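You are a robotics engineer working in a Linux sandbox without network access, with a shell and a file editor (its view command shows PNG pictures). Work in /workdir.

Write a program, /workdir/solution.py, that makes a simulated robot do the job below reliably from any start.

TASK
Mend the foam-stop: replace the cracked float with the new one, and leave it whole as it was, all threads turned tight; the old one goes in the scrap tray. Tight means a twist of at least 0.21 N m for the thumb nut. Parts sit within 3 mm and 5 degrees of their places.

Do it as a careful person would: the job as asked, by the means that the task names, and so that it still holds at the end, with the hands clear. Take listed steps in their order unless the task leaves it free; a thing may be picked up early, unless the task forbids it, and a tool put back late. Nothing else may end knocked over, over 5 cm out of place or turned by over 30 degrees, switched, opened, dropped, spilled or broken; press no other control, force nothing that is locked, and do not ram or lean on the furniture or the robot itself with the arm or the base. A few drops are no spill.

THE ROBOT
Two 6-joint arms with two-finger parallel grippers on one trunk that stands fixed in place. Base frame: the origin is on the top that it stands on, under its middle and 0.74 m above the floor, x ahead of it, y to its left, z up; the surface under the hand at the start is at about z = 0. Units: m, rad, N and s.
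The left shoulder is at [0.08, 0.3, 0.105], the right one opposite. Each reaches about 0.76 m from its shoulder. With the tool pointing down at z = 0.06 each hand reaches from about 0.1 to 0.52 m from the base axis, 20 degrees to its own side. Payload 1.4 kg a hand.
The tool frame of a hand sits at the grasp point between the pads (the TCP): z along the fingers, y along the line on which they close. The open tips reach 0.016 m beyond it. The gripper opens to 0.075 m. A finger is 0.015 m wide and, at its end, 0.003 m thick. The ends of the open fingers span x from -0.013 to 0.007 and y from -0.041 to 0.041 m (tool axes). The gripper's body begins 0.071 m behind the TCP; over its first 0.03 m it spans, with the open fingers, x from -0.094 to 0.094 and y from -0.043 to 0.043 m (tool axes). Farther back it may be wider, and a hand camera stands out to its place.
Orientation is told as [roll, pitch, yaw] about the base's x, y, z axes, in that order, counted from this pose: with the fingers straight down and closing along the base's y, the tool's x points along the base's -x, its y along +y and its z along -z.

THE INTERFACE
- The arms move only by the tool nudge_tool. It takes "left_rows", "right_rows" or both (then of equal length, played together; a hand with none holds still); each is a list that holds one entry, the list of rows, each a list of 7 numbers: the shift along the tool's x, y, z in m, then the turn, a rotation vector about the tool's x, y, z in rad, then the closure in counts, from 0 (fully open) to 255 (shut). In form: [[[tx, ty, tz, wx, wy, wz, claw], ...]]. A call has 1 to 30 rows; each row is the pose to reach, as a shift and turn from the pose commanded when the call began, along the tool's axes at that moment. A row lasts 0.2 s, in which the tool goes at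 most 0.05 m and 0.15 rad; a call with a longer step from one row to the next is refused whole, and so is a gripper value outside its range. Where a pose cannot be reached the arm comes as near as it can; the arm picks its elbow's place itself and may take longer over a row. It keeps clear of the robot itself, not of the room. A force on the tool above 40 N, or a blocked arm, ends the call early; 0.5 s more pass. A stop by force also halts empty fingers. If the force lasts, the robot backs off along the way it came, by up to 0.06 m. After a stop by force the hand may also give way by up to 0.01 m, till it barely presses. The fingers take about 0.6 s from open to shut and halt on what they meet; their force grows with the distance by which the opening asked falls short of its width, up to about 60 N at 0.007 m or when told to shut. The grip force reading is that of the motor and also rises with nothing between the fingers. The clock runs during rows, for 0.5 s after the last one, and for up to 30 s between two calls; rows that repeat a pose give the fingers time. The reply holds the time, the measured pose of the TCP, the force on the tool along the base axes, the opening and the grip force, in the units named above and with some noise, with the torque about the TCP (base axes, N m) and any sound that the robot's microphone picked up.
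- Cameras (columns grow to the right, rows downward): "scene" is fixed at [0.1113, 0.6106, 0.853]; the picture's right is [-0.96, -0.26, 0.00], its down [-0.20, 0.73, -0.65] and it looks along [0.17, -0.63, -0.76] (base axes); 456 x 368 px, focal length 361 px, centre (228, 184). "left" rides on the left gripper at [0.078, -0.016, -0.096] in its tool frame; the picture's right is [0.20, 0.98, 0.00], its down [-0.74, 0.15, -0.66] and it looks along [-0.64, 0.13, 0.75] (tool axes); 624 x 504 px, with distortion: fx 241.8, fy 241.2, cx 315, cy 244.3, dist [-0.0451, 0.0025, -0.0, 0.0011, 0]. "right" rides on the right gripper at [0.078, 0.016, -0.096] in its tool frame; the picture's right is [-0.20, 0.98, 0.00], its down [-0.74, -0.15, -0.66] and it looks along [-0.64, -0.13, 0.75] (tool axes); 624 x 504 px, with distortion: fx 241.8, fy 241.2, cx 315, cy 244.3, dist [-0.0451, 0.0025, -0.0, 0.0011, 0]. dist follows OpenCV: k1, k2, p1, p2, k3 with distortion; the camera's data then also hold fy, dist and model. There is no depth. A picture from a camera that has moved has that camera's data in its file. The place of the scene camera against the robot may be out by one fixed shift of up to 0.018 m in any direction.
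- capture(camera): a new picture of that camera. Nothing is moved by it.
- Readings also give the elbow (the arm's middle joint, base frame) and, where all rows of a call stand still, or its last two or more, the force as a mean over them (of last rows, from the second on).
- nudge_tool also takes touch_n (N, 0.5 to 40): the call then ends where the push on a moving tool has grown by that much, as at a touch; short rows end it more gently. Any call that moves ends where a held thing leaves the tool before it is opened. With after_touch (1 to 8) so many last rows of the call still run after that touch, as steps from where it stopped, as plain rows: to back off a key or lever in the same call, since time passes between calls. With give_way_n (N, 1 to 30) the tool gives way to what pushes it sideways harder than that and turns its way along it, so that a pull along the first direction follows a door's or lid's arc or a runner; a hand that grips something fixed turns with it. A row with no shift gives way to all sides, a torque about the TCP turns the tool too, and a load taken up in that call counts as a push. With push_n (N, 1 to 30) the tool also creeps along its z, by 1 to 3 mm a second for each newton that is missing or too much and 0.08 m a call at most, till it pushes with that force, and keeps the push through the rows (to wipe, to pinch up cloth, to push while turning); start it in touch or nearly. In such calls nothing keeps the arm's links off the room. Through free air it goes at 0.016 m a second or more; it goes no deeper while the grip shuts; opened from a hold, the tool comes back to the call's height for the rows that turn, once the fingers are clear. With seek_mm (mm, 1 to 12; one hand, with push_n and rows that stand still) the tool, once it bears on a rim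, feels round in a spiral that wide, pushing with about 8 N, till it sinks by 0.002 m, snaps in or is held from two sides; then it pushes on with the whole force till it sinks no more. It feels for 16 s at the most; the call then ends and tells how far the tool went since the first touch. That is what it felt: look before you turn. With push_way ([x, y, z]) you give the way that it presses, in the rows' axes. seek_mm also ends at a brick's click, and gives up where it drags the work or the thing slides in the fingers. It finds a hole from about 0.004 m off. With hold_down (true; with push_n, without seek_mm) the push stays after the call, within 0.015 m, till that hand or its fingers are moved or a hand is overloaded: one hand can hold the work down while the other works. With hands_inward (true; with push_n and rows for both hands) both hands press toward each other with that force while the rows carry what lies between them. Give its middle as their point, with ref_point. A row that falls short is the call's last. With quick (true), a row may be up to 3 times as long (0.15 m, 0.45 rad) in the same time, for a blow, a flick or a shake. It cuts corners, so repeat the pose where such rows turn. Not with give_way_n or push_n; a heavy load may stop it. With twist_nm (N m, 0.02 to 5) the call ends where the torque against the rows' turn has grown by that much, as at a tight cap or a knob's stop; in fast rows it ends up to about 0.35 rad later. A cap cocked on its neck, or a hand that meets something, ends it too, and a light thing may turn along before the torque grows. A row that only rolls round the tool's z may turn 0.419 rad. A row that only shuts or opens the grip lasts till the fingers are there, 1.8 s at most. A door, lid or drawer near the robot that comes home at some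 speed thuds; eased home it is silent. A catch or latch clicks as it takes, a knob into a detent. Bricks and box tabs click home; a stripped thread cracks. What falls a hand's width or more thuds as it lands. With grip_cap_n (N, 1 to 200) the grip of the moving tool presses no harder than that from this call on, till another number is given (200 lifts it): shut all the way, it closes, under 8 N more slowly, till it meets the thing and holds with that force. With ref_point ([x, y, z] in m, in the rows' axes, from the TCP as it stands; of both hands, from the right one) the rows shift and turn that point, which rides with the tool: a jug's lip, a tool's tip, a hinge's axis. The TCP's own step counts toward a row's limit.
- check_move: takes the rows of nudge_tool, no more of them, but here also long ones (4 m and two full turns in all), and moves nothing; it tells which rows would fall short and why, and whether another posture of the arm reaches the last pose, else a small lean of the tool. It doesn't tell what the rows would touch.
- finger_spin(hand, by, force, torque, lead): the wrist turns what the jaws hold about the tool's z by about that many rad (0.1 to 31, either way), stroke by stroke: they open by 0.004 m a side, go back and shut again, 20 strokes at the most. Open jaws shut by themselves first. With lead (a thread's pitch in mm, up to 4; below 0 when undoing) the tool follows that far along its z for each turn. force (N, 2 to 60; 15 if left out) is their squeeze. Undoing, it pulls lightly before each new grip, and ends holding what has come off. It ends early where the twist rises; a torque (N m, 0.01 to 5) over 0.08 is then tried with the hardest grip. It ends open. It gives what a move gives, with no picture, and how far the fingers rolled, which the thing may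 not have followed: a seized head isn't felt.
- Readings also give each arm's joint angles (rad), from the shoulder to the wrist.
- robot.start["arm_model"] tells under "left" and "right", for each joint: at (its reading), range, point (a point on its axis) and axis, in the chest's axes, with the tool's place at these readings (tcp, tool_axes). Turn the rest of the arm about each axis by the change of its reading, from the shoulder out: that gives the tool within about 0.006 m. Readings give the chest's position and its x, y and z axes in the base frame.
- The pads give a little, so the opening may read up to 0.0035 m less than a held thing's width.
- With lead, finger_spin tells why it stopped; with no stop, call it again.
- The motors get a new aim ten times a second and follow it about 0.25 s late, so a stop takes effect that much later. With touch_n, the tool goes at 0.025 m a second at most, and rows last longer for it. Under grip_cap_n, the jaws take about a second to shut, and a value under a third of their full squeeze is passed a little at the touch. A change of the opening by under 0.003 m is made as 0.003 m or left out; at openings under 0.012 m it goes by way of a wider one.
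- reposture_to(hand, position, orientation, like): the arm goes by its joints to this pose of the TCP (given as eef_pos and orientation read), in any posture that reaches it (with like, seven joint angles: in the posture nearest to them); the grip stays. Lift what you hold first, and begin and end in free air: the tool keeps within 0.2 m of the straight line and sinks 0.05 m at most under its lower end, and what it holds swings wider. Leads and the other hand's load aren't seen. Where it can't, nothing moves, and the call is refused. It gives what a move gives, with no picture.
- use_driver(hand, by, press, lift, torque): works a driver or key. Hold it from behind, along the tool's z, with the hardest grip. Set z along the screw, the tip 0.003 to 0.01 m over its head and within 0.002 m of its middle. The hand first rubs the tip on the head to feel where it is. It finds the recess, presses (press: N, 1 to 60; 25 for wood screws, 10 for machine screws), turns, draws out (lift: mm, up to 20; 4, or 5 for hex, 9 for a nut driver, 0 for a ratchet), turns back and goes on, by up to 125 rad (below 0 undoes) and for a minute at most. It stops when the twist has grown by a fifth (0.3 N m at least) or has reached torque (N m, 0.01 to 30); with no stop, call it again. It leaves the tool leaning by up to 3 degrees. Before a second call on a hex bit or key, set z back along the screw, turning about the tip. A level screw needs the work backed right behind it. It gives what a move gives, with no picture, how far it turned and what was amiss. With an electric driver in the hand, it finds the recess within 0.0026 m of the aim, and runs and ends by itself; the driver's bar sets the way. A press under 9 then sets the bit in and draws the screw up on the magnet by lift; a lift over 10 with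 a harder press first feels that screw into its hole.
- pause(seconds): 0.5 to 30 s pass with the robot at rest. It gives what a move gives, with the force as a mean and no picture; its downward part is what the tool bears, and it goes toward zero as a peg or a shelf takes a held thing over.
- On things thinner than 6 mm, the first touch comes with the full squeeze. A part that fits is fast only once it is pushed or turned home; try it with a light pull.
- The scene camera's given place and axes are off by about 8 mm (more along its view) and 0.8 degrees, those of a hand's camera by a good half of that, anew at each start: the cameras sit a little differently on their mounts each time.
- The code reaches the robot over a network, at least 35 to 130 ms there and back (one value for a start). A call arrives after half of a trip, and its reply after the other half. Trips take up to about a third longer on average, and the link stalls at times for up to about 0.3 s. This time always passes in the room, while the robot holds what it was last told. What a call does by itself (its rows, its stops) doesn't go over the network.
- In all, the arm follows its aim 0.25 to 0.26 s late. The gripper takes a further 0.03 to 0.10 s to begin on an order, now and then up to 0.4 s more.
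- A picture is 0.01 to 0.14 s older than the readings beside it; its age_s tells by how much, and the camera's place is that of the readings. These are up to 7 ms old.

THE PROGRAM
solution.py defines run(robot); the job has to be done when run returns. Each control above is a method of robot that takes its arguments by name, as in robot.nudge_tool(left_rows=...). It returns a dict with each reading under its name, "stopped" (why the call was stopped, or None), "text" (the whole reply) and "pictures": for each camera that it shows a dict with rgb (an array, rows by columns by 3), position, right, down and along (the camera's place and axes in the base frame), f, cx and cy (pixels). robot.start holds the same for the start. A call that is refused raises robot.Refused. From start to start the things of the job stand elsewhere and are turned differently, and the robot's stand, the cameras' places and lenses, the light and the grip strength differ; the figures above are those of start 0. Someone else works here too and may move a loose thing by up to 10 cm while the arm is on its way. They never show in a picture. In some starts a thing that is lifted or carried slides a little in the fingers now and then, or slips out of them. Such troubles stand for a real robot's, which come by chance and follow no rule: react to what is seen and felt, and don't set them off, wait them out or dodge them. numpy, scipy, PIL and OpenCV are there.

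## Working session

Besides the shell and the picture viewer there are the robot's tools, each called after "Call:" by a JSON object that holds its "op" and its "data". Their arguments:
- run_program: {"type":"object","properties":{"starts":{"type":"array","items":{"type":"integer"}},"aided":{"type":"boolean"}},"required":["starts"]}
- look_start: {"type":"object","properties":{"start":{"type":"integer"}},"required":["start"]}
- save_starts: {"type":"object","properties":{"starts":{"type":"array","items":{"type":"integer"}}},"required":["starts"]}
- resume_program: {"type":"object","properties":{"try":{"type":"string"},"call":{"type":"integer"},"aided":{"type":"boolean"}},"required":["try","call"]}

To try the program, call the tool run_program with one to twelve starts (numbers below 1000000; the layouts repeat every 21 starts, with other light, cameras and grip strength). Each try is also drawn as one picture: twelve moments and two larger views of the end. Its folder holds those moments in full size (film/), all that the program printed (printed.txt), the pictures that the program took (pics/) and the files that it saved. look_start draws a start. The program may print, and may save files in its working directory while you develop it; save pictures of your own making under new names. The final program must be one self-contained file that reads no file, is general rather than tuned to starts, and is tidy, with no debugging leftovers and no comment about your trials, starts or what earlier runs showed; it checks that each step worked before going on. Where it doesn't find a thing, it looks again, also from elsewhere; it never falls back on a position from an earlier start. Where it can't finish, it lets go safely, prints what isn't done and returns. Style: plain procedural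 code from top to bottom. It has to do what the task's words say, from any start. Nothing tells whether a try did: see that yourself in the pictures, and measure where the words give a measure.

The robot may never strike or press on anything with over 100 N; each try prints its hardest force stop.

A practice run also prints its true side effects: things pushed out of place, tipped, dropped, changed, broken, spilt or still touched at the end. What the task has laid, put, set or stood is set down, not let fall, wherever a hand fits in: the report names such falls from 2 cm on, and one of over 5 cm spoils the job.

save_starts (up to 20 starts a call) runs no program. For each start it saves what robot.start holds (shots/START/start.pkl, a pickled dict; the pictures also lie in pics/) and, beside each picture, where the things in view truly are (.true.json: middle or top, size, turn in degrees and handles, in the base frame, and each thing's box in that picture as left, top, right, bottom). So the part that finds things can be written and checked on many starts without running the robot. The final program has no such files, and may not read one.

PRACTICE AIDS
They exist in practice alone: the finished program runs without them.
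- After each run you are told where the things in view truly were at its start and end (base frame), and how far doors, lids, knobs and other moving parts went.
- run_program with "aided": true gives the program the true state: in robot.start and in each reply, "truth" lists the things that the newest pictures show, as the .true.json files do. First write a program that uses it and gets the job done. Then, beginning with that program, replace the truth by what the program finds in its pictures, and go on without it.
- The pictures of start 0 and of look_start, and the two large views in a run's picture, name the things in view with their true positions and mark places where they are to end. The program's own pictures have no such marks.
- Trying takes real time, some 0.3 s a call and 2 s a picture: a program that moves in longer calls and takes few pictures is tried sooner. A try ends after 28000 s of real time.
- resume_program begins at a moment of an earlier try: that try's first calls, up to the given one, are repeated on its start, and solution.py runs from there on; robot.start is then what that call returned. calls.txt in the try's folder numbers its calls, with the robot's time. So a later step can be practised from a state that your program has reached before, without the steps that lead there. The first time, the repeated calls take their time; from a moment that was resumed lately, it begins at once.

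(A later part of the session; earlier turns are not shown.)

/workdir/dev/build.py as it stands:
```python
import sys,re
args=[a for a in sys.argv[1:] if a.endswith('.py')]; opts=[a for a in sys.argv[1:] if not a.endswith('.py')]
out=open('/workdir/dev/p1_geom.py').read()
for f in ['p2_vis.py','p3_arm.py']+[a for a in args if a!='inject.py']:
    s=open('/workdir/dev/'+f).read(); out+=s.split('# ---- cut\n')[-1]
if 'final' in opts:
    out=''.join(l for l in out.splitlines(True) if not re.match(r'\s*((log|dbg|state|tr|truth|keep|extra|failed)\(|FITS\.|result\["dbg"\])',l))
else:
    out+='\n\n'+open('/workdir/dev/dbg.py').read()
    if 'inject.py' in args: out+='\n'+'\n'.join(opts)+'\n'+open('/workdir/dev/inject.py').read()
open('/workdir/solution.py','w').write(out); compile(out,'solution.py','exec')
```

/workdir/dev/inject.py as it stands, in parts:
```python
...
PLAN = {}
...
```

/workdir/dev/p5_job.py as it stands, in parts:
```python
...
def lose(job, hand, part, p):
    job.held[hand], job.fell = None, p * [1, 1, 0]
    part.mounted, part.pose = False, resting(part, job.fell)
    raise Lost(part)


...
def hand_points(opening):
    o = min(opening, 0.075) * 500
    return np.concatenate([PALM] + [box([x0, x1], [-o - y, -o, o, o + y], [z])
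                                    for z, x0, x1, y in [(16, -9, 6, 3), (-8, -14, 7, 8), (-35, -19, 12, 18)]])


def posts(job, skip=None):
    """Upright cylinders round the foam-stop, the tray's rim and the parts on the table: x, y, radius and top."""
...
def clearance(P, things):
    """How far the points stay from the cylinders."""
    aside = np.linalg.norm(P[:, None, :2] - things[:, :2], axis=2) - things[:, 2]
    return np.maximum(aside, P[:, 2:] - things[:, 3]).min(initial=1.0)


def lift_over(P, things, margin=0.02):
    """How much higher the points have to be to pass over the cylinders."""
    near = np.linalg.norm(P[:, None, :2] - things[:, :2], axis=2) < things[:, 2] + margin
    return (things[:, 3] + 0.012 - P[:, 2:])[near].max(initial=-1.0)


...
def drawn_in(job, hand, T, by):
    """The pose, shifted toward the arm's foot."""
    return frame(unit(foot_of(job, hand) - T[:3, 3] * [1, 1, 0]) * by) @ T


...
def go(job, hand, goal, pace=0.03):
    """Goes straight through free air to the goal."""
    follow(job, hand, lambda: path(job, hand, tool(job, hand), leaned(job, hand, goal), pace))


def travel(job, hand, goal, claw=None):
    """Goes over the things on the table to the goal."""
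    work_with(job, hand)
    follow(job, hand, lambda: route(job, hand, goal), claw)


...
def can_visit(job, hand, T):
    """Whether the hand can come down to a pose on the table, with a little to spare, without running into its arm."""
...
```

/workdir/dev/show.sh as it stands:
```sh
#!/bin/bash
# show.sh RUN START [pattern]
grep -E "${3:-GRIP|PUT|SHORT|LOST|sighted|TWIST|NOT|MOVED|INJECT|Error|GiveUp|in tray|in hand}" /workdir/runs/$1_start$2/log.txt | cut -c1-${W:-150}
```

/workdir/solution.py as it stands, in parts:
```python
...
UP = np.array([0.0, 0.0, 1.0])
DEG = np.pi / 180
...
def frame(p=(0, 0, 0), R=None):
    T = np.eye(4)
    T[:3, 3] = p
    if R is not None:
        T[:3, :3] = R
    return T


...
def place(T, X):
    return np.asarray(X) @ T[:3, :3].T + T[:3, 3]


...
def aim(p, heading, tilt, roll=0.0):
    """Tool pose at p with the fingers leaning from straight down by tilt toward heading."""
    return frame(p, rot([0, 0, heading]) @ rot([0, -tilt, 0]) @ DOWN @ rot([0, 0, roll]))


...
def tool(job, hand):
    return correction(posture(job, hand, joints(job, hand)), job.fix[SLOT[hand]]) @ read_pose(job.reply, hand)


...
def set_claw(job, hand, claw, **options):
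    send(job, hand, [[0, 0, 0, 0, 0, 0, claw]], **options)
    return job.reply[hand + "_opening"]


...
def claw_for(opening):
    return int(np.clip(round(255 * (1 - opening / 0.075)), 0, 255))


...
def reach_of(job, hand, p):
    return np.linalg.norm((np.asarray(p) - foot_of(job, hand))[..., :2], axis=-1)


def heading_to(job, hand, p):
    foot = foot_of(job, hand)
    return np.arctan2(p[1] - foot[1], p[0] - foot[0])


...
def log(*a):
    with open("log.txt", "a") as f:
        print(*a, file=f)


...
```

```bash
cd /workdir/dev; cat > inject2.py <<'EOF'
# practice only: leaves a part at the foot of the leaflet
PLAN2 = {}
plain_put_down = put_down
def put_down(job, hand, tip, near):
    if not PLAN2:
        rng = np.random.default_rng(int(abs(job.robot.start["right_eef_pos"][2] * 1e5) + abs(job.robot.start["left_eef_pos"][0] * 1e4)) + SEED)
        PLAN2.update(who=rng.choice(WHO), rng=rng)
        log("INJECT PLAN", PLAN2["who"])
    part = job.held[hand][0]
    if part.name == PLAN2["who"] and len(job.walls):
        PLAN2["who"], rng = None, PLAN2["rng"]
        W = np.c_[job.walls[:, :2], np.zeros(len(job.walls))]
        W = W[(job.walls[:, 3] < 0.03) & (reach_of(job, hand, W) < 0.53)]
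        for w in rng.permutation(W):
            p = w - [part.radius + rng.uniform(0.012, 0.025), 0, 0]
            T = aim(p + (0.03 + part.radius) * UP, 0.5 * heading_to(job, hand, p), rng.uniform(45, 62) * DEG)
            if clearance(place(T, hand_points(0.06)), posts(job)) > 0.02 and lift_over(place(T, hand_points(0.04)), job.walls, 0.002) < 0.02 and can_visit(job, hand, T):
                travel(job, hand, T)
                log("INJECT DROP", part.name, p * 1000, "wall", w * 1000)
                set_claw(job, hand, claw_for(part.width + 0.016))
                go_on = job.held[hand]
                job.held[hand] = None
                go(job, hand, frame(0.05 * UP) @ drawn_in(job, hand, tool(job, hand), 0.04))
                job.held[hand] = go_on
                lose(job, hand, part, p - [0.05, 0, 0])
        log("INJECT none")
    return plain_put_down(job, hand, tip, near)
EOF
python3 build.py p4_parts.py p5_job.py; (echo; echo 'SEED=1; WHO=["thumb nut","thumb nut","cover"]'; cat inject2.py) >> /workdir/solution.py
```

```text
(no output)
```

Call:
{"op": "run_program", "data": {"starts": [143,144,145,146,147,148,149,150,151,152,153,154], "aided": true}}

```text
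start 143: the program ran to its end; ended at 661 s after 370 calls; force stops 1, the hardest at 40 N; side effects: none; picture: runs/059_start143/film.png
truly, at the start (base frame, m): new float middle [0.15, -0.16, 0.02], turned 55.0 degrees; clear chamber middle [0.245, -0.152, 0.087], turned -90.0 degrees; chamber cover middle [0.245, -0.152, 0.136], turned -90.0 degrees; thumb nut middle [0.245, -0.152, 0.158], turned -90.0 degrees; cracked float middle [0.245, -0.152, 0.07], turned -90.0 degrees; scrap tray top [0.394, 0.315, 0.004], turned -52.0 degrees; scrap tray middle [0.394, 0.315, 0.015], turned -52.0 degrees; leaflet middle [0.448, -0.109, 0.133], turned -89.0 degrees; cup of pale blue paint middle [0.105, 0.128, 0.045], turned -78.0 degrees
truly, at the end (base frame, m): new float middle [0.244, -0.152, 0.07], turned 65.0 degrees; clear chamber middle [0.245, -0.152, 0.087], turned -83.0 degrees; chamber cover middle [0.244, -0.152, 0.136], turned 45.0 degrees; thumb nut middle [0.245, -0.152, 0.158], turned -118.0 degrees; cracked float middle [0.392, 0.319, 0.024], turned -19.0 degrees; scrap tray top [0.394, 0.315, 0.004], turned -52.0 degrees; scrap tray middle [0.394, 0.315, 0.015], turned -52.0 degrees; cup of pale blue paint middle [0.105, 0.128, 0.045], turned -78.0 degrees; leaflet middle [0.452, -0.109, 0.133], turned -90.0 degrees
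The thumb nut has left the fingers.
The thumb nut took 5.8 turns and a twist of 0.32 N m.
The new float is in, the thumb nut is tight and the old float is in the scrap tray.

start 144: the program ran to its end; ended at 577 s after 324 calls; force stops 0; side effects: none; picture: runs/059_start144/film.png
truly, at the start (base frame, m): new float middle [0.283, -0.309, 0.02], turned 85.0 degrees; clear chamber middle [0.245, -0.152, 0.087], turned -90.0 degrees; chamber cover middle [0.245, -0.152, 0.136], turned -90.0 degrees; thumb nut middle [0.245, -0.152, 0.158], turned -90.0 degrees; cracked float middle [0.245, -0.152, 0.07], turned -90.0 degrees; scrap tray top [0.326, 0.231, 0.004], turned -70.0 degrees; scrap tray middle [0.326, 0.231, 0.015], turned -70.0 degrees; leaflet middle [0.542, -0.001, 0.133], turned -92.0 degrees; cup of pale blue paint middle [0.105, 0.128, 0.045], turned -78.0 degrees
truly, at the end (base frame, m): new float middle [0.246, -0.152, 0.07], turned 124.0 degrees; clear chamber middle [0.244, -0.152, 0.087], turned -65.0 degrees; chamber cover middle [0.245, -0.153, 0.136], turned -118.0 degrees; thumb nut middle [0.245, -0.152, 0.158], turned 139.0 degrees; cracked float middle [0.327, 0.233, 0.024], turned -36.0 degrees; scrap tray top [0.326, 0.231, 0.004], turned -70.0 degrees; scrap tray middle [0.326, 0.231, 0.015], turned -70.0 degrees; cup of pale blue paint middle [0.105, 0.128, 0.045], turned -78.0 degrees; leaflet middle [0.563, 0.001, 0.133], turned -94.0 degrees
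The thumb nut has left the fingers.
The thumb nut took 6.1 turns and a twist of 0.46 N m.
The new float is in, the thumb nut is tight and the old float is in the scrap tray.

start 145: the program did not end by itself; ended at 274 s after 166 calls; force stops 0; side effects: none; picture: runs/059_start145/film.png
truly, at the start (base frame, m): new float middle [0.379, -0.423, 0.02], turned 113.0 degrees; clear chamber middle [0.295, -0.152, 0.087], turned -90.0 degrees; chamber cover middle [0.295, -0.152, 0.136], turned -90.0 degrees; thumb nut middle [0.295, -0.152, 0.158], turned -90.0 degrees; cracked float middle [0.295, -0.152, 0.07], turned -90.0 degrees; scrap tray top [0.489, 0.312, 0.004], turned -51.0 degrees; scrap tray middle [0.489, 0.312, 0.015], turned -51.0 degrees; cup of pale blue paint middle [0.155, 0.128, 0.045], turned -78.0 degrees; leaflet middle [0.539, -0.023, 0.133], turned -79.0 degrees
truly, at the end (base frame, m): new float middle [0.295, -0.151, 0.07], turned 166.0 degrees; clear chamber middle [0.317, -0.286, 0.045], turned -120.0 degrees; chamber cover middle [0.259, -0.428, 0.012], turned -155.0 degrees; thumb nut middle [0.401, 0.055, 0.01], turned -98.0 degrees; cracked float middle [0.488, 0.313, 0.024], turned -25.0 degrees; scrap tray top [0.489, 0.312, 0.004], turned -51.0 degrees; scrap tray middle [0.489, 0.312, 0.015], turned -51.0 degrees; cup of pale blue paint middle [0.155, 0.128, 0.045], turned -78.0 degrees; leaflet middle [0.539, -0.023, 0.133], turned -79.0 degrees
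The thumb nut has left the fingers.

start 146: the program ran to its end; ended at 587 s after 339 calls; force stops 0; side effects: none; picture: runs/059_start146/film.png
truly, at the start (base frame, m): new float middle [0.354, -0.321, 0.02], turned -164.0 degrees; clear chamber middle [0.295, -0.152, 0.087], turned -90.0 degrees; chamber cover middle [0.295, -0.152, 0.136], turned -90.0 degrees; thumb nut middle [0.295, -0.152, 0.158], turned -90.0 degrees; cracked float middle [0.295, -0.152, 0.07], turned -90.0 degrees; scrap tray top [0.459, 0.33, 0.004], turned -79.0 degrees; scrap tray middle [0.459, 0.33, 0.015], turned -79.0 degrees; leaflet middle [0.54, -0.049, 0.133], turned -90.0 degrees; cup of pale blue paint middle [0.155, 0.128, 0.045], turned -78.0 degrees
truly, at the end (base frame, m): new float middle [0.295, -0.153, 0.07], turned -128.0 degrees; clear chamber middle [0.295, -0.153, 0.087], turned -91.0 degrees; chamber cover middle [0.295, -0.152, 0.136], turned -91.0 degrees; thumb nut middle [0.295, -0.152, 0.158], turned -68.0 degrees; cracked float middle [0.462, 0.333, 0.024], turned -23.0 degrees; scrap tray top [0.459, 0.33, 0.004], turned -79.0 degrees; scrap tray middle [0.459, 0.33, 0.015], turned -79.0 degrees; cup of pale blue paint middle [0.155, 0.128, 0.045], turned -78.0 degrees; leaflet middle [0.543, -0.05, 0.133], turned -91.0 degrees
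The thumb nut has left the fingers.
The thumb nut took 6.0 turns and a twist of 0.39 N m.
The new float is in, the thumb nut is tight and the old float is in the scrap tray.

start 147: the program ran to its end; ended at 642 s after 359 calls; force stops 0; side effects: none; picture: runs/059_start147/film.png
truly, at the start (base frame, m): new float middle [0.405, -0.279, 0.02], turned 111.0 degrees; clear chamber middle [0.295, -0.152, 0.087], turned -90.0 degrees; chamber cover middle [0.295, -0.152, 0.136], turned -90.0 degrees; thumb nut middle [0.295, -0.152, 0.158], turned -90.0 degrees; cracked float middle [0.295, -0.152, 0.07], turned -90.0 degrees; scrap tray top [0.457, 0.327, 0.004], turned -115.0 degrees; scrap tray middle [0.457, 0.327, 0.015], turned -115.0 degrees; cup of pale blue paint middle [0.155, 0.128, 0.045], turned -78.0 degrees; leaflet middle [0.575, -0.016, 0.133], turned -103.0 degrees
truly, at the end (base frame, m): new float middle [0.294, -0.152, 0.07], turned 164.0 degrees; clear chamber middle [0.296, -0.152, 0.087], turned -98.0 degrees; chamber cover middle [0.295, -0.153, 0.136], turned -149.0 degrees; thumb nut middle [0.295, -0.152, 0.158], turned -74.0 degrees; cracked float middle [0.456, 0.328, 0.024], turned -16.0 degrees; scrap tray top [0.457, 0.327, 0.004], turned -115.0 degrees; scrap tray middle [0.457, 0.327, 0.015], turned -115.0 degrees; cup of pale blue paint middle [0.155, 0.128, 0.045], turned -78.0 degrees; leaflet middle [0.575, -0.016, 0.133], turned -103.0 degrees
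The cover has left the fingers.
The thumb nut took 6.0 turns and a twist of 0.41 N m.
The new float is in, the thumb nut is tight and the old float is in the scrap tray.

start 148: the program ran to its end; ended at 656 s after 375 calls; force stops 0; side effects: none; picture: runs/059_start148/film.png
truly, at the start (base frame, m): new float middle [0.24, -0.324, 0.02], turned 42.0 degrees; clear chamber middle [0.295, -0.102, 0.087], turned -90.0 degrees; chamber cover middle [0.295, -0.102, 0.136], turned -90.0 degrees; thumb nut middle [0.295, -0.102, 0.158], turned -90.0 degrees; cracked float middle [0.295, -0.102, 0.07], turned -90.0 degrees; scrap tray top [0.379, 0.266, 0.004], turned -105.0 degrees; scrap tray middle [0.379, 0.266, 0.015], turned -105.0 degrees; leaflet middle [0.533, -0.103, 0.133], turned -88.0 degrees; cup of pale blue paint middle [0.155, 0.178, 0.045], turned -78.0 degrees
truly, at the end (base frame, m): new float middle [0.295, -0.103, 0.07], turned 121.0 degrees; clear chamber middle [0.295, -0.103, 0.087], turned -93.0 degrees; chamber cover middle [0.295, -0.103, 0.136], turned -169.0 degrees; thumb nut middle [0.295, -0.102, 0.158], turned -145.0 degrees; cracked float middle [0.382, 0.268, 0.024], turned -36.0 degrees; scrap tray top [0.379, 0.266, 0.004], turned -105.0 degrees; scrap tray middle [0.379, 0.266, 0.015], turned -105.0 degrees; cup of pale blue paint middle [0.155, 0.178, 0.045], turned -78.0 degrees; leaflet middle [0.535, -0.102, 0.133], turned -88.0 degrees
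The thumb nut has left the fingers.
The thumb nut took 5.6 turns and a twist of 0.38 N m.
The new float is in, the thumb nut is tight and the old float is in the scrap tray.

start 149: the program ran to its end; ended at 581 s after 339 calls; force stops 0; side effects: none; picture: runs/059_start149/film.png
truly, at the start (base frame, m): new float middle [0.363, -0.302, 0.02], turned 174.0 degrees; clear chamber middle [0.295, -0.152, 0.087], turned -90.0 degrees; chamber cover middle [0.295, -0.152, 0.136], turned -90.0 degrees; thumb nut middle [0.295, -0.152, 0.158], turned -90.0 degrees; cracked float middle [0.295, -0.152, 0.07], turned -90.0 degrees; scrap tray top [0.365, 0.315, 0.004], turned -61.0 degrees; scrap tray middle [0.365, 0.315, 0.015], turned -61.0 degrees; leaflet middle [0.534, -0.163, 0.133], turned -83.0 degrees; cup of pale blue paint middle [0.155, 0.128, 0.045], turned -78.0 degrees
truly, at the end (base frame, m): new float middle [0.294, -0.153, 0.07], turned -154.0 degrees; clear chamber middle [0.294, -0.152, 0.087], turned -89.0 degrees; chamber cover middle [0.295, -0.152, 0.136], turned -92.0 degrees; thumb nut middle [0.295, -0.152, 0.158], turned -65.0 degrees; cracked float middle [0.371, 0.317, 0.024], turned -12.0 degrees; scrap tray top [0.365, 0.315, 0.004], turned -61.0 degrees; scrap tray middle [0.365, 0.315, 0.015], turned -61.0 degrees; cup of pale blue paint middle [0.155, 0.128, 0.045], turned -78.0 degrees; leaflet middle [0.534, -0.162, 0.133], turned -83.0 degrees
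The thumb nut has left the fingers.
The chamber has left the fingers.
The cover has left the fingers.
The cover has left the fingers.
The thumb nut took 6.0 turns and a twist of 0.39 N m.
The new float is in, the thumb nut is tight and the old float is in the scrap tray.

start 150: the program ran to its end; ended at 549 s after 336 calls; force stops 0; side effects: none; picture: runs/059_start150/film.png
truly, at the start (base frame, m): new float middle [0.208, -0.21, 0.02], turned 101.0 degrees; clear chamber middle [0.295, -0.152, 0.087], turned -90.0 degrees; chamber cover middle [0.295, -0.152, 0.136], turned -90.0 degrees; thumb nut middle [0.295, -0.152, 0.158], turned -90.0 degrees; cracked float middle [0.295, -0.152, 0.07], turned -90.0 degrees; scrap tray top [0.437, 0.336, 0.004], turned -76.0 degrees; scrap tray middle [0.437, 0.336, 0.015], turned -76.0 degrees; leaflet middle [0.546, -0.156, 0.133], turned -78.0 degrees; cup of pale blue paint middle [0.155, 0.128, 0.045], turned -78.0 degrees
truly, at the end (base frame, m): new float middle [0.295, -0.153, 0.07], turned 145.0 degrees; clear chamber middle [0.295, -0.153, 0.087], turned -91.0 degrees; chamber cover middle [0.296, -0.152, 0.136], turned -106.0 degrees; thumb nut middle [0.295, -0.152, 0.158], turned -82.0 degrees; cracked float middle [0.437, 0.337, 0.024], turned -19.0 degrees; scrap tray top [0.437, 0.336, 0.004], turned -76.0 degrees; scrap tray middle [0.437, 0.336, 0.015], turned -76.0 degrees; cup of pale blue paint middle [0.155, 0.128, 0.045], turned -78.0 degrees; leaflet middle [0.546, -0.155, 0.133], turned -78.0 degrees
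The cover has left the fingers.
The thumb nut took 5.9 turns and a twist of 0.37 N m.
The new float is in, the thumb nut is tight and the old float is in the scrap tray.

start 151: the program ran to its end; ended at 632 s after 342 calls; force stops 0; side effects: none; picture: runs/059_start151/film.png
truly, at the start (base frame, m): new float middle [0.3, -0.364, 0.02], turned 73.0 degrees; clear chamber middle [0.295, -0.152, 0.087], turned -90.0 degrees; chamber cover middle [0.295, -0.152, 0.136], turned -90.0 degrees; thumb nut middle [0.295, -0.152, 0.158], turned -90.0 degrees; cracked float middle [0.295, -0.152, 0.07], turned -90.0 degrees; scrap tray top [0.354, 0.353, 0.004], turned -92.0 degrees; scrap tray middle [0.354, 0.353, 0.015], turned -92.0 degrees; leaflet middle [0.489, -0.011, 0.133], turned -84.0 degrees; cup of pale blue paint middle [0.155, 0.128, 0.045], turned -78.0 degrees
truly, at the end (base frame, m): new float middle [0.294, -0.152, 0.07], turned 121.0 degrees; clear chamber middle [0.296, -0.152, 0.087], turned -91.0 degrees; chamber cover middle [0.295, -0.152, 0.136], turned -161.0 degrees; thumb nut middle [0.295, -0.152, 0.158], turned -74.0 degrees; cracked float middle [0.358, 0.356, 0.024], turned -18.0 degrees; scrap tray top [0.354, 0.353, 0.004], turned -92.0 degrees; scrap tray middle [0.354, 0.353, 0.015], turned -92.0 degrees; cup of pale blue paint middle [0.155, 0.128, 0.045], turned -78.0 degrees; leaflet middle [0.49, -0.011, 0.133], turned -84.0 degrees
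The cover has left the fingers.
Trying again: the right hand can't get to where it has to go.
The thumb nut took 6.0 turns and a twist of 0.44 N m.
The new float is in, the thumb nut is tight and the old float is in the scrap tray.

start 152: the program ran to its end; ended at 531 s after 316 calls; force stops 0; side effects: none; picture: runs/059_start152/film.png
truly, at the start (base frame, m): new float middle [0.282, -0.24, 0.02], turned 80.0 degrees; clear chamber middle [0.295, -0.102, 0.087], turned -90.0 degrees; chamber cover middle [0.295, -0.102, 0.136], turned -90.0 degrees; thumb nut middle [0.295, -0.102, 0.158], turned -90.0 degrees; cracked float middle [0.295, -0.102, 0.07], turned -90.0 degrees; scrap tray top [0.431, 0.332, 0.004], turned -93.0 degrees; scrap tray middle [0.431, 0.332, 0.015], turned -93.0 degrees; leaflet middle [0.573, -0.162, 0.133], turned -82.0 degrees; cup of pale blue paint middle [0.155, 0.178, 0.045], turned -78.0 degrees
truly, at the end (base frame, m): new float middle [0.296, -0.102, 0.07], turned 106.0 degrees; clear chamber middle [0.295, -0.102, 0.087], turned -90.0 degrees; chamber cover middle [0.295, -0.103, 0.136], turned -84.0 degrees; thumb nut middle [0.295, -0.102, 0.158], turned -62.0 degrees; cracked float middle [0.431, 0.334, 0.024], turned -33.0 degrees; scrap tray top [0.431, 0.332, 0.004], turned -93.0 degrees; scrap tray middle [0.431, 0.332, 0.015], turned -93.0 degrees; cup of pale blue paint middle [0.155, 0.178, 0.045], turned -78.0 degrees; leaflet middle [0.573, -0.162, 0.133], turned -82.0 degrees
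The cover has left the fingers.
The thumb nut took 6.1 turns and a twist of 0.38 N m.
The new float is in, the thumb nut is tight and the old float is in the scrap tray.

start 153: the program ran to its end; ended at 653 s after 359 calls; force stops 0; side effects: none; picture: runs/059_start153/film.png
truly, at the start (base frame, m): new float middle [0.31, -0.034, 0.02], turned -97.0 degrees; clear chamber middle [0.295, -0.152, 0.087], turned -90.0 degrees; chamber cover middle [0.295, -0.152, 0.136], turned -90.0 degrees; thumb nut middle [0.295, -0.152, 0.158], turned -90.0 degrees; cracked float middle [0.295, -0.152, 0.07], turned -90.0 degrees; scrap tray top [0.425, 0.316, 0.004], turned -57.0 degrees; scrap tray middle [0.425, 0.316, 0.015], turned -57.0 degrees; leaflet middle [0.558, -0.14, 0.133], turned -100.0 degrees; cup of pale blue paint middle [0.155, 0.128, 0.045], turned -78.0 degrees
truly, at the end (base frame, m): new float middle [0.295, -0.151, 0.07], turned -94.0 degrees; clear chamber middle [0.294, -0.152, 0.087], turned -87.0 degrees; chamber cover middle [0.294, -0.152, 0.136], turned -54.0 degrees; thumb nut middle [0.295, -0.152, 0.158], turned -117.0 degrees; cracked float middle [0.424, 0.319, 0.024], turned -24.0 degrees; scrap tray top [0.425, 0.316, 0.004], turned -57.0 degrees; scrap tray middle [0.425, 0.316, 0.015], turned -57.0 degrees; cup of pale blue paint middle [0.155, 0.128, 0.045], turned -78.0 degrees; leaflet middle [0.563, -0.138, 0.133], turned -98.0 degrees
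The thumb nut has left the fingers.
The thumb nut took 6.1 turns and a twist of 0.40 N m.
The new float is in, the thumb nut is tight and the old float is in the scrap tray.

start 154: the program ran to its end; ended at 624 s after 356 calls; force stops 0; side effects: none; picture: runs/059_start154/film.png
truly, at the start (base frame, m): new float middle [0.163, -0.421, 0.02], turned -44.0 degrees; clear chamber middle [0.295, -0.152, 0.087], turned -90.0 degrees; chamber cover middle [0.295, -0.152, 0.136], turned -90.0 degrees; thumb nut middle [0.295, -0.152, 0.158], turned -90.0 degrees; cracked float middle [0.295, -0.152, 0.07], turned -90.0 degrees; scrap tray top [0.427, 0.248, 0.004], turned -110.0 degrees; scrap tray middle [0.427, 0.248, 0.015], turned -110.0 degrees; leaflet middle [0.561, -0.25, 0.133], turned -74.0 degrees; cup of pale blue paint middle [0.155, 0.128, 0.045], turned -78.0 degrees
truly, at the end (base frame, m): new float middle [0.295, -0.152, 0.07], turned 69.0 degrees; clear chamber middle [0.295, -0.151, 0.087], turned -85.0 degrees; cracked float middle [0.428, 0.251, 0.024], turned -35.0 degrees; scrap tray top [0.427, 0.248, 0.004], turned -110.0 degrees; scrap tray middle [0.427, 0.248, 0.015], turned -110.0 degrees; cup of pale blue paint middle [0.155, 0.128, 0.045], turned -78.0 degrees; leaflet middle [0.564, -0.249, 0.133], turned -73.0 degrees
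The thumb nut has left the fingers.
The thumb nut took 6.1 turns and a twist of 0.45 N m.
The new float is in, the thumb nut is tight and the old float is in the scrap tray.
```

```bash
cd /workdir/runs; cat 059_start145/printed.txt; tail -5 059_start145/calls.txt; tail -25 059_start145/log.txt | cut -c1-220; ls -la --time-style=full-iso 059_start145 | tail -12; ls -la --time-style=full-iso 059_start14[3-7]/calls.txt 059_start14[3-7]/d001*
```

```text
The thumb nut has left the fingers.
162 270.7 s nudge_tool
163 270.8 s capture
164 271.3 s check_move
165 274.0 s nudge_tool
166 274.0 s capture
     check [ 374.88 -421.99   35.33] [ 0.47 -0.18 -0.87] 4 every row is in reach
t=241 GRIP right new float cost 0.1 z [ 0.47 -0.18 -0.87] at [ 374.88 -421.99   35.33] after None
  fit 36 new float [(0.91, 98)]
  sighted new float [ 375.08 -422.78    0.  ] [0. 0.] 0.17
     TRUE new float [0.379, -0.423, 0.02] yaw 113.0 tilt 0
t=247 feel 35.3 right [ 373.98 -421.79   35.85] tilt 30.2 y_z -0.1 open 0.0567 grip 0.1 F [0.0, -0.1, 0.2] M [0.03, 0.06, -0.02] None
t=250 shut on new float right [ 371.5  -421.21   32.52] tilt 29.6 y_z -0.2 open 0.0315 grip 23.2 F [0.1, -1.0, 0.7] M [-0.01, -0.02, -0.02] None
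  fit 37 unit [(0.91, 154)]
  fit 38 held new float [(0.75, 55)]
     in hand [ 0.12  0.45  0.6  -0.09 -0.1   0.  ] 0.75 55
     TRUE new float [0.297, -0.152, 0.207] yaw 166.0 tilt 1
     off [0.75 0.68 0.57] None
     off [-1.16 -0.49  0.34] None
     off [-0.29  0.3   1.02] None
     off [-1.13  0.24  0.67] None
t=266 feel 79.5 right [ 288.7  -155.43   86.62] tilt 28.8 y_z 0.1 open 0.0315 grip 22.7 F [-0.8, -0.5, 0.5] M [0.04, -0.05, -0.03] stopped in row 23 (right hand): the force on the tool changed by as much as was asked; th
t=267 feel 79.5 right [ 288.4  -155.43   86.53] tilt 28.8 y_z 0.1 open 0.0315 grip 23.2 F [0.7, -0.3, 0.6] M [-0.03, -0.02, -0.03] stopped in row 2 (right hand): the force on the tool changed by as much as was asked; the
  fit 39 unit [(0.84, 223)]
  fit 40 seated new float [(0.65, 48)]
     seated new float [-0.47 -0.35  0.44]
     TRUE new float [0.295, -0.151, 0.07] yaw 166.0 tilt 0
     uneven False
KEPT refit_chamber t 270.7
     check [ 312.99 -285.98   79.53] [ 0.42  0.02 -0.91] 4 every row is in reach
t=271 GRIP right chamber cost 0.1 z [ 0.42  0.02 -0.91] at [ 312.99 -285.98   79.53] after None
-rw-r--r--   1 agent agent 1416117 1970-01-01 00:00:00.000000000 +0000 film.png
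-rw-r--r--   1 agent agent   10323 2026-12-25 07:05:04.862766906 +0000 log.txt
drwxr-xr-x   2 agent agent    4096 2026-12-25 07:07:17.070714799 +0000 pics
-rw-r--r--   1 agent agent      36 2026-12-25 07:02:30.702702720 +0000 printed.txt
-rw-r--r--   1 agent agent  164093 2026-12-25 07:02:30.709517787 +0000 recover_thumb_nut.pkl
-rw-r--r--   1 agent agent  170464 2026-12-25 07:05:04.142103270 +0000 refit_chamber.pkl
-rw-r--r--   1 agent agent  168151 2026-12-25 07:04:28.489572059 +0000 refit_new_float.pkl
-rw-r--r--   1 agent agent  165520 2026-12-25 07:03:13.099996837 +0000 remove_chamber.pkl
-rw-r--r--   1 agent agent  163965 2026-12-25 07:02:43.634898602 +0000 remove_cover.pkl
-rw-r--r--   1 agent agent  163965 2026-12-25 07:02:43.634090951 +0000 remove_thumb_nut.pkl
-rw-r--r--   1 agent agent  166915 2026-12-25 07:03:48.206038266 +0000 scrap_old_float.pkl
-rw-r--r--   1 agent agent   90759 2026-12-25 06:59:00.441293471 +0000 solution.py
-rw-r--r-- 1 agent agent   8177 1970-01-01 00:00:00.000000000 +0000 059_start143/calls.txt
-rw-r--r-- 1 agent agent 238705 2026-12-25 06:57:39.510748295 +0000 059_start143/d001_tool.jpg
-rw-r--r-- 1 agent agent   7154 1970-01-01 00:00:00.000000000 +0000 059_start144/calls.txt
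-rw-r--r-- 1 agent agent 243275 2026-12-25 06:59:21.739057875 +0000 059_start144/d001_tool.jpg
-rw-r--r-- 1 agent agent   3549 1970-01-01 00:00:00.000000000 +0000 059_start145/calls.txt
-rw-r--r-- 1 agent agent 278046 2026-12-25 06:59:11.388828142 +0000 059_start145/d001_tool.jpg
-rw-r--r-- 1 agent agent   7480 1970-01-01 00:00:00.000000000 +0000 059_start146/calls.txt
-rw-r--r-- 1 agent agent 210788 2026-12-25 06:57:33.342690178 +0000 059_start146/d001_tool.jpg
-rw-r--r-- 1 agent agent   7933 1970-01-01 00:00:00.000000000 +0000 059_start147/calls.txt
-rw-r--r-- 1 agent agent 249594 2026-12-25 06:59:22.046694763 +0000 059_start147/d001_tool.jpg
```

```bash
cd /workdir/dev; W=230 ./show.sh 059 143 'INJECT|GRIP|SHORT|sighted|MOVED|PUT|shut on|LOST|TRUE|above|twist' | tail -75
```

```text
t=206 shut on cover right [ 243.16 -151.48  146.78] tilt 15.4 y_z 0.1 open 0.0546 grip 25.2 F [0.4, 0.3, 0.9] M [-0.03, -0.04, -0.02] None
     TRUE chamber cover [0.244, -0.153, 0.183] yaw -90.0 tilt 0
t=209 PUT cover [ 257.09 -428.09    0.  ] z [ 0.22 -0.14 -0.96]
  sighted cover [ 257.32 -429.36    0.  ] [0. 0.] 0.17
     TRUE chamber cover [0.261, -0.429, 0.012] yaw -162.0 tilt 0
t=231 shut on chamber right [ 244.   -150.59  121.92] tilt 25.2 y_z 0.2 open 0.0522 grip 25.9 F [0.9, 0.4, 1.2] M [0.02, -0.02, -0.01] None
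     TRUE clear chamber [0.241, -0.152, 0.217] yaw -90.0 tilt 0
t=237 PUT chamber [ 293.71 -324.66    0.  ] z [ 0.42 -0.04 -0.9 ]
  sighted chamber [ 293.74 -326.68    0.  ] [0. 0.] 0.21
     TRUE clear chamber [0.297, -0.326, 0.045] yaw -135.0 tilt 0
t=262 shut on old float left [ 242.3  -147.46   78.59] tilt 44.8 y_z -0.2 open 0.0318 grip 26.3 F [-0.5, 2.2, -0.2] M [-0.04, -0.02, 0.02] None
     TRUE cracked float [0.244, -0.151, 0.201] yaw -90.0 tilt 1
     TRUE scrap tray [0.394, 0.315, 0.015] yaw -52.0 tilt 0
t=288 GRIP right new float cost 0.7 z [ 0.44  0.23 -0.87] at [ 147.16 -159.04   35.33] after None
  sighted new float [ 148.66 -156.96    0.  ] [0. 0.] 0.18
     TRUE new float [0.15, -0.16, 0.02] yaw 55.0 tilt 0
t=300 shut on new float right [ 145.83 -157.67   34.11] tilt 30.0 y_z -0.1 open 0.0323 grip 20.2 F [1.3, 0.1, 0.5] M [0.01, 0.0, 0.02] None
     TRUE new float [0.245, -0.151, 0.21] yaw 66.0 tilt 1
     TRUE new float [0.244, -0.152, 0.07] yaw 65.0 tilt 0
t=321 GRIP right chamber cost 0.1 z [ 0.42 -0.05 -0.91] at [ 291.64 -326.44   79.53] after None
  sighted chamber [ 294.97 -326.02    0.  ] [0. 0.] 0.22
     TRUE clear chamber [0.297, -0.326, 0.045] yaw -135.0 tilt 0
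t=332 shut on chamber right [ 292.97 -324.77   77.43] tilt 24.8 y_z -0.1 open 0.0522 grip 25.8 F [0.2, 0.8, -0.7] M [0.07, -0.03, -0.01] None
     TRUE clear chamber [0.245, -0.152, 0.143] yaw -90.0 tilt 1
     TRUE clear chamber [0.246, -0.152, 0.087] yaw -90.0 tilt 0
t=352 GRIP right cover cost 0.1 z [ 0.22 -0.14 -0.97] at [ 256.24 -428.65   21.33] after None
  sighted cover [ 256.48 -430.01    0.  ] [0. 0.] 0.18
     TRUE chamber cover [0.261, -0.429, 0.012] yaw -162.0 tilt 0
t=366 shut on cover right [ 255.04 -429.33   20.18] tilt 15.0 y_z -0.1 open 0.0546 grip 25.8 F [-0.1, 0.4, -0.4] M [0.01, 0.01, -0.03] None
     TRUE chamber cover [0.244, -0.152, 0.199] yaw -91.0 tilt 1
     TRUE chamber cover [0.246, -0.152, 0.137] yaw -90.0 tilt 0
t=384 GRIP right thumb nut cost 6.6 z [ 0.03  0.15 -0.99] at [339.98  39.35  20.44] after None
  sighted thumb nut [338.19  38.8    0.  ] [-165.27   37.  ] 0.19
     TRUE thumb nut [0.338, 0.035, 0.013] yaw -100.0 tilt 24
t=393 GRIP right thumb nut cost 6.2 z [ 0.76  0.2  -0.62] at [329.59  36.53  21.28] after -0.0
  sighted thumb nut [341.13  38.24   0.  ] [-162.44   37.  ] 0.40
     TRUE thumb nut [0.338, 0.035, 0.013] yaw -100.0 tilt 24
  sighted thumb nut [341.38  36.53   0.  ] [-163.22   37.  ] 0.36
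     TRUE thumb nut [0.338, 0.035, 0.013] yaw -100.0 tilt 24
t=439 shut on thumb nut right [332.34  33.83  20.45] tilt 52.0 y_z -0.2 open 0.031 grip 25.8 F [-0.6, 0.3, 0.9] M [-0.05, 0.0, -0.02] None
t=439 PUT thumb nut [ 198.88 -513.96    0.  ] z [ 0.14 -0.22 -0.97]
  sighted thumb nut [ 194.15 -507.53    0.  ] [0. 0.] 0.17
     TRUE thumb nut [0.199, -0.505, 0.01] yaw -178.0 tilt 0
t=461 GRIP right thumb nut cost 0.2 z [ 0.08 -0.13 -0.99] at [ 193.72 -506.87   20.44] after None
  sighted thumb nut [ 194.   -507.65    0.  ] [0. 0.] 0.18
     TRUE thumb nut [0.199, -0.505, 0.01] yaw -178.0 tilt 0
t=472 shut on thumb nut right [ 193.36 -507.71   20.01] tilt 8.7 y_z -0.3 open 0.031 grip 26.5 F [-0.3, 0.4, 2.5] M [0.02, 0.06, 0.03] None
t=482 MOVED leaflet [0.448, -0.109, 0.133] [0.452, -0.109, 0.133]
     TRUE thumb nut [0.244, -0.153, 0.202] yaw -82.0 tilt 2
     twist -0.06 at -0.73
     twist -0.01 at -0.66
     twist -0.05 at -0.58
     twist -0.10 at -0.50
     twist -0.03 at -0.42
     twist -0.04 at -0.33
     twist 0.02 at -0.25
     twist -0.08 at -0.18
     twist -0.07 at -0.10
     twist -0.02 at -0.01
     twist -0.03 at 0.07
     twist -0.05 at 0.15
     twist -0.01 at 0.22
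     twist -0.01 at 0.30
     twist -0.01 at 0.38
     twist -0.02 at 0.47
     twist 0.10 at -0.77
     twist 0.08 at -0.69
     twist 0.05 at -0.61
     twist 0.07 at -0.54
     twist 0.12 at -0.46
     twist 0.13 at -0.39
     twist 0.22 at -0.31
     twist 0.32 at -0.24
     twist 0.14 at -0.15
     TRUE thumb nut [0.245, -0.152, 0.158] yaw -118.0 tilt 0
```

```bash
cd /workdir/dev; grep -n "views" p?_*.py dbg.py; grep -n -i "40\b.*N\|force" /workdir/runs/059_start143/log.txt | grep -v "changed by as much" | cut -c1-330 | head; grep -v "nudge_tool$\|capture$\|check_move$" /workdir/runs/059_start143/calls.txt | head;  W=250 ./show.sh 059 143 'INJECT|GRIP|SHORT|MOVED|PUT|shut on|LOST|feel' | sed -n '/t=384/,/t=472/p'; W=250 ./show.sh 059 143 'INJECT|SHORT|MOVED|LOST'
```

```text
p3_arm.py:33:                          fix=0 * doubt, doubt=doubt, cov=np.diag(doubt ** 2), sightings=[], views=[],
p3_arm.py:149:    job.views = job.views[-9:] + [view]
p5_job.py:259:    for view in job.views:
p5_job.py:270:def search(job, part, near, views=()):
p5_job.py:277:    queue, seen = list(views) + [lookout_for(job, near)] + lookouts, []
p5_job.py:298:def find_part(job, part, near, views=()):
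p5_job.py:299:    if not search(job, part, near, views):
p5_job.py:799:    p = spot_on_cover(job, job.views[-1], nut)
p5_job.py:829:        part.pose = spot_part(job, job.views[-1], part)
p5_job.py:846:    views = job.views[::-1]
p5_job.py:850:    find_part(job, job.parts[4], unit_pose(job)[:3, 3], views)
dbg.py:42:    pickle.dump({k: v for k, v in vars(job).items() if k not in ("robot", "reply", "views")}, open(name + ".pkl", "wb"))
dbg.py:48:    job.robot, job.views = robot, []
117:  fit 40 new float [(0.82, 69)]
97 156.8 s pause
t=384 GRIP right thumb nut cost 6.6 z [ 0.03  0.15 -0.99] at [339.98  39.35  20.44] after None
t=393 GRIP right thumb nut cost 6.2 z [ 0.76  0.2  -0.62] at [329.59  36.53  21.28] after -0.0
t=431 feel 21.3 right [335.12  35.22  32.68] tilt 53.1 y_z -0.0 open 0.0582 grip 0.0 F [0.7, -0.1, 0.0] M [0.04, -0.02, 0.01] stopped in row 5 (right hand): the force on the tool changed by as much as was asked; the commanded pose now lies on the row
t=433 feel 21.3 right [333.77  36.05  27.33] tilt 52.7 y_z 0.5 open 0.0582 grip 0.0 F [-1.3, 0.7, 0.7] M [-0.02, -0.02, 0.02] None
t=434 feel 21.3 right [334.15  36.52  26.27] tilt 53.0 y_z 0.6 open 0.0582 grip 0.1 F [-0.6, -0.7, 2.7] M [-0.06, -0.03, -0.02] None
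t=437 feel 21.3 right [332.36  33.45  20.24] tilt 51.7 y_z 0.1 open 0.039 grip 0.1 F [-0.3, 0.1, 1.4] M [0.01, 0.01, 0.04] None
t=439 shut on thumb nut right [332.34  33.83  20.45] tilt 52.0 y_z -0.2 open 0.031 grip 25.8 F [-0.6, 0.3, 0.9] M [-0.05, 0.0, -0.02] None
t=439 PUT thumb nut [ 198.88 -513.96    0.  ] z [ 0.14 -0.22 -0.97]
t=456 feel 17.4 right [ 197.16 -511.91   23.27] tilt 15.3 y_z -0.1 open 0.031 grip 24.8 F [-0.1, 0.5, 1.0] M [0.01, 0.01, 0.0] stopped in row 8 (right hand): the force on the tool changed by as much as was asked; the commanded pose now lies on the ro
t=458 feel 17.4 right [ 196.17 -511.11   23.53] tilt 14.9 y_z 0.0 open 0.031 grip 25.4 F [-0.4, 1.5, 1.3] M [-0.02, 0.01, 0.01] stopped in row 2 (right hand): the force on the tool changed by as much as was asked; the commanded pose now lies on the r
t=461 GRIP right thumb nut cost 0.2 z [ 0.08 -0.13 -0.99] at [ 193.72 -506.87   20.44] after None
t=469 feel 20.4 right [ 194.37 -507.3    20.88] tilt 8.9 y_z 0.0 open 0.0571 grip 0.0 F [0.3, -0.6, -0.4] M [0.04, -0.01, 0.02] None
t=472 shut on thumb nut right [ 193.36 -507.71   20.01] tilt 8.7 y_z -0.3 open 0.031 grip 26.5 F [-0.3, 0.4, 2.5] M [0.02, 0.06, 0.03] None
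INJECT PLAN thumb nut
INJECT DROP thumb nut [319.57  30.     0.  ] wall [360.  30.   0.]
t=482 MOVED leaflet [0.448, -0.109, 0.133] [0.452, -0.109, 0.133]
```

Call:
{"op": "run_program", "data": {"starts": [143,145], "aided": true}}

```text
start 143: the program ran to its end; ended at 581 s after 349 calls; force stops 0; side effects: none; picture: runs/060_start143/film.png
truly, at the start (base frame, m): new float middle [0.15, -0.16, 0.02], turned 55.0 degrees; clear chamber middle [0.245, -0.152, 0.087], turned -90.0 degrees; chamber cover middle [0.245, -0.152, 0.136], turned -90.0 degrees; thumb nut middle [0.245, -0.152, 0.158], turned -90.0 degrees; cracked float middle [0.245, -0.152, 0.07], turned -90.0 degrees; scrap tray top [0.394, 0.315, 0.004], turned -52.0 degrees; scrap tray middle [0.394, 0.315, 0.015], turned -52.0 degrees; leaflet middle [0.448, -0.109, 0.133], turned -89.0 degrees; cup of pale blue paint middle [0.105, 0.128, 0.045], turned -78.0 degrees
truly, at the end (base frame, m): new float middle [0.246, -0.152, 0.07], turned -15.0 degrees; clear chamber middle [0.245, -0.152, 0.087], turned -78.0 degrees; chamber cover middle [0.244, -0.152, 0.136], turned -49.0 degrees; thumb nut middle [0.245, -0.152, 0.158], turned -148.0 degrees; cracked float middle [0.393, 0.317, 0.024], turned -18.0 degrees; scrap tray top [0.394, 0.315, 0.004], turned -52.0 degrees; scrap tray middle [0.394, 0.315, 0.015], turned -52.0 degrees; cup of pale blue paint middle [0.105, 0.128, 0.045], turned -78.0 degrees; leaflet middle [0.45, -0.11, 0.133], turned -89.0 degrees
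The thumb nut has left the fingers.
The thumb nut took 6.0 turns and a twist of 0.43 N m.
The new float is in, the thumb nut is tight and the old float is in the scrap tray.

start 145: the program ran to its end; ended at 541 s after 332 calls; force stops 0; side effects: none; picture: runs/060_start145/film.png
truly, at the start (base frame, m): new float middle [0.379, -0.423, 0.02], turned 113.0 degrees; clear chamber middle [0.295, -0.152, 0.087], turned -90.0 degrees; chamber cover middle [0.295, -0.152, 0.136], turned -90.0 degrees; thumb nut middle [0.295, -0.152, 0.158], turned -90.0 degrees; cracked float middle [0.295, -0.152, 0.07], turned -90.0 degrees; scrap tray top [0.489, 0.312, 0.004], turned -51.0 degrees; scrap tray middle [0.489, 0.312, 0.015], turned -51.0 degrees; cup of pale blue paint middle [0.155, 0.128, 0.045], turned -78.0 degrees; leaflet middle [0.539, -0.023, 0.133], turned -79.0 degrees
truly, at the end (base frame, m): new float middle [0.295, -0.151, 0.07], turned 168.0 degrees; clear chamber middle [0.294, -0.152, 0.087], turned -86.0 degrees; chamber cover middle [0.295, -0.153, 0.136], turned -49.0 degrees; thumb nut middle [0.295, -0.152, 0.158], turned -51.0 degrees; cracked float middle [0.488, 0.311, 0.024], turned -26.0 degrees; scrap tray top [0.489, 0.312, 0.004], turned -51.0 degrees; scrap tray middle [0.489, 0.312, 0.015], turned -51.0 degrees; cup of pale blue paint middle [0.155, 0.128, 0.045], turned -78.0 degrees; leaflet middle [0.543, -0.022, 0.133], turned -80.0 degrees
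The thumb nut has left the fingers.
The thumb nut took 6.1 turns and a twist of 0.39 N m.
The new float is in, the thumb nut is tight and the old float is in the scrap tray.
```

```bash
cd /workdir/dev; W=250 ./show.sh 060 143 'KEPT|STOP'; sed -n '/^2[0-9][0-9] \(38[0-9]\|39[0-9]\|4[0-9][0-9]\)\./p' /workdir/runs/059_start143/calls.txt | tr '\n' ';' | cut -c1-2500; sed -n '/t=384 GRIP/,/t=431/p' /workdir/runs/059_start143/log.txt | cut -c1-200; sed -n '/t=472 shut/,/twist/p' /workdir/runs/059_start143/log.txt | cut -c1-200 | head -40
```

```text
KEPT remove_thumb_nut t 43.6 peak MB 129 now 119
KEPT recover_thumb_nut t 151.5 peak MB 129 now 126
KEPT remove_thumb_nut t 175.4 peak MB 136 now 128
KEPT remove_cover t 175.4 peak MB 136 now 128
KEPT remove_chamber t 196.6 peak MB 136 now 133
KEPT scrap_old_float t 223.4 peak MB 140 now 129
KEPT refit_new_float t 262.0 peak MB 140 now 129
KEPT refit_chamber t 303.3 peak MB 140 now 132
KEPT refit_cover t 331.2 peak MB 142 now 125
KEPT fasten_thumb_nut t 357.9 peak MB 142 now 125
218 380.8 s nudge_tool;219 381.9 s nudge_tool;220 384.0 s nudge_tool;221 384.7 s capture;222 385.8 s check_move;223 392.8 s nudge_tool;224 393.1 s capture;225 395.1 s check_move;226 400.1 s nudge_tool;227 400.4 s capture;228 405.1 s nudge_tool;229 405.8 s capture;230 412.2 s nudge_tool;231 412.4 s capture;232 417.8 s nudge_tool;233 418.1 s capture;234 422.1 s nudge_tool;235 422.4 s capture;236 427.8 s nudge_tool;237 429.2 s nudge_tool;238 431.3 s nudge_tool;239 432.9 s nudge_tool;240 434.1 s nudge_tool;241 435.9 s nudge_tool;242 436.9 s nudge_tool;243 437.9 s nudge_tool;244 439.2 s nudge_tool;245 440.0 s check_move;246 447.1 s nudge_tool;247 451.6 s nudge_tool;248 452.3 s capture;249 453.4 s nudge_tool;250 455.9 s nudge_tool;251 457.6 s nudge_tool;252 458.8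 s nudge_tool;253 461.2 s nudge_tool;254 461.4 s capture;255 463.0 s check_move;256 464.7 s nudge_tool;257 464.9 s capture;258 466.9 s nudge_tool;259 468.9 s nudge_tool;260 469.9 s nudge_tool;261 472.3 s nudge_tool;262 479.2 s nudge_tool;263 480.9 s nudge_tool;264 481.9 s nudge_tool;265 482.1 s capture;266 484.2 s nudge_tool;267 485.4 s nudge_tool;268 486.4 s nudge_tool;269 487.4 s nudge_tool;270 488.6 s nudge_tool;271 489.7 s nudge_tool;272 490.9 s nudge_tool;273 491.9 s nudge_tool;274 493.0 s nudge_tool;275 494.8 s nudge_tool;276 495.8 s nudge_tool;277 498.2 s nudge_tool;
t=384 GRIP right thumb nut cost 6.6 z [ 0.03  0.15 -0.99] at [339.98  39.35  20.44] after None
  fit 54 thumb nut [(0.64, 46)]
  sighted thumb nut [338.19  38.8    0.  ] [-165.27   37.  ] 0.19
     TRUE thumb nut [0.338, 0.035, 0.013] yaw -100.0 tilt 24
     check [329.59  36.53  21.28] [ 0.76  0.2  -0.62] 6 every row is in reach
t=393 GRIP right thumb nut cost 6.2 z [ 0.76  0.2  -0.62] at [329.59  36.53  21.28] after -0.0
  fit 55 thumb nut [(0.35, 27)]
  fit 56 thumb nut [(0.69, 53)]
  fit 57 thumb nut [(0.67, 28)]
  fit 58 thumb nut [(0.74, 25)]
  sighted thumb nut [341.13  38.24   0.  ] [-162.44   37.  ] 0.40
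     TRUE thumb nut [0.338, 0.035, 0.013] yaw -100.0 tilt 24
  fit 59 thumb nut [(0.67, 52)]
  sighted thumb nut [341.38  36.53   0.  ] [-163.22   37.  ] 0.36
     TRUE thumb nut [0.338, 0.035, 0.013] yaw -100.0 tilt 24
t=431 feel 21.3 right [335.12  35.22  32.68] tilt 53.1 y_z -0.0 open 0.0582 grip 0.0 F [0.7, -0.1, 0.0] M [0.04, -0.02, 0.01] stopped in row 5 (right hand): the force on the tool changed by as much as
t=472 shut on thumb nut right [ 193.36 -507.71   20.01] tilt 8.7 y_z -0.3 open 0.031 grip 26.5 F [-0.3, 0.4, 2.5] M [0.02, 0.06, 0.03] None
t=482 MOVED leaflet [0.448, -0.109, 0.133] [0.452, -0.109, 0.133]
  fit 62 unit [(0.85, 231)]
  fit 63 held thumb nut [(0.82, 33)]
     in hand [-1.55 -0.19  1.92  0.01  0.23  0.  ] 0.82 33
     TRUE thumb nut [0.244, -0.153, 0.202] yaw -82.0 tilt 2
     off [-1.21  0.18 -0.15] None
     off [ 0.65 -0.2  -0.06] None
     off [-0.16 -0.26 -1.41] None
     off [ 0.36 -0.18  0.08] None
t=489 feel 170.1 right [ 246.2  -149.86  171.48] tilt 9.3 y_z -0.3 open 0.031 grip 25.7 F [0.8, 1.1, 3.2] M [-0.02, 0.1, 0.0] None
t=495 roll 0.00..-1.89 right [ 247.3  -147.27  169.43] tilt 0.5 y_z -0.5 open 0.0442 grip 0.0 F [0.3, 0.3, 0.6] M [0.01, 0.02, -0.08] None
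t=502 roll -1.90..1.89 right [ 244.28 -151.68  164.26] tilt 0.5 y_z -0.4 open 0.0309 grip 16.0 F [0.7, 0.1, 1.7] M [0.06, -0.04, 0.07] None
t=506 roll 1.90..-1.88 right [ 245.62 -152.14  167.29] tilt 0.1 y_z -0.1 open 0.0438 grip 0.1 F [1.1, 0.3, 1.4] M [-0.01, -0.01, -0.01] None
t=514 roll -1.89..1.90 right [ 244.9  -151.48  164.3 ] tilt 0.3 y_z -0.1 open 0.0312 grip 16.4 F [0.5, 1.0, 0.1] M [0.02, -0.04, 0.0] None
t=518 roll 1.90..-1.88 right [ 247.3  -148.11  167.21] tilt 0.5 y_z -0.5 open 0.0442 grip 0.0 F [-0.1, -0.1, 1.4] M [0.01, 0.01, -0.02] None
t=525 roll -1.89..1.90 right [ 245.07 -151.8   164.3 ] tilt 0.3 y_z -0.0 open 0.0314 grip 15.8 F [1.0, 0.9, 0.9] M [-0.05, 0.0, 0.05] None
t=530 roll 1.90..-1.89 right [ 245.54 -150.29  165.95] tilt 0.2 y_z 0.2 open 0.0443 grip 0.1 F [1.1, 0.9, 0.6] M [-0.03, 0.0, 0.01] None
t=535 roll -1.89..1.88 right [ 243.97 -150.97  163.96] tilt 0.2 y_z -0.1 open 0.0309 grip 15.5 F [-1.5, 0.3, -0.1] M [0.02, -0.16, 0.05] None
t=539 roll 1.89..-1.89 right [ 245.83 -150.7   165.75] tilt 0.3 y_z 0.2 open 0.0438 grip 0.4 F [0.7, 0.1, -0.5] M [0.0, -0.03, 0.01] None
t=544 roll -1.89..-0.14 right [ 244.46 -150.66  164.88] tilt 0.5 y_z -0.1 open 0.0306 grip 16.2 F [-1.7, 0.2, -1.7] M [-0.11, -0.03, 0.0] stopped in row 6 (right hand): the torque grew by the amount a
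t=546 roll -0.14..-0.80 right [ 247.33 -149.79  165.56] tilt 0.5 y_z -0.3 open 0.0446 grip 0.0 F [0.9, 0.4, 1.2] M [-0.06, 0.06, 0.02] None
     twist -0.06 at -0.73
```

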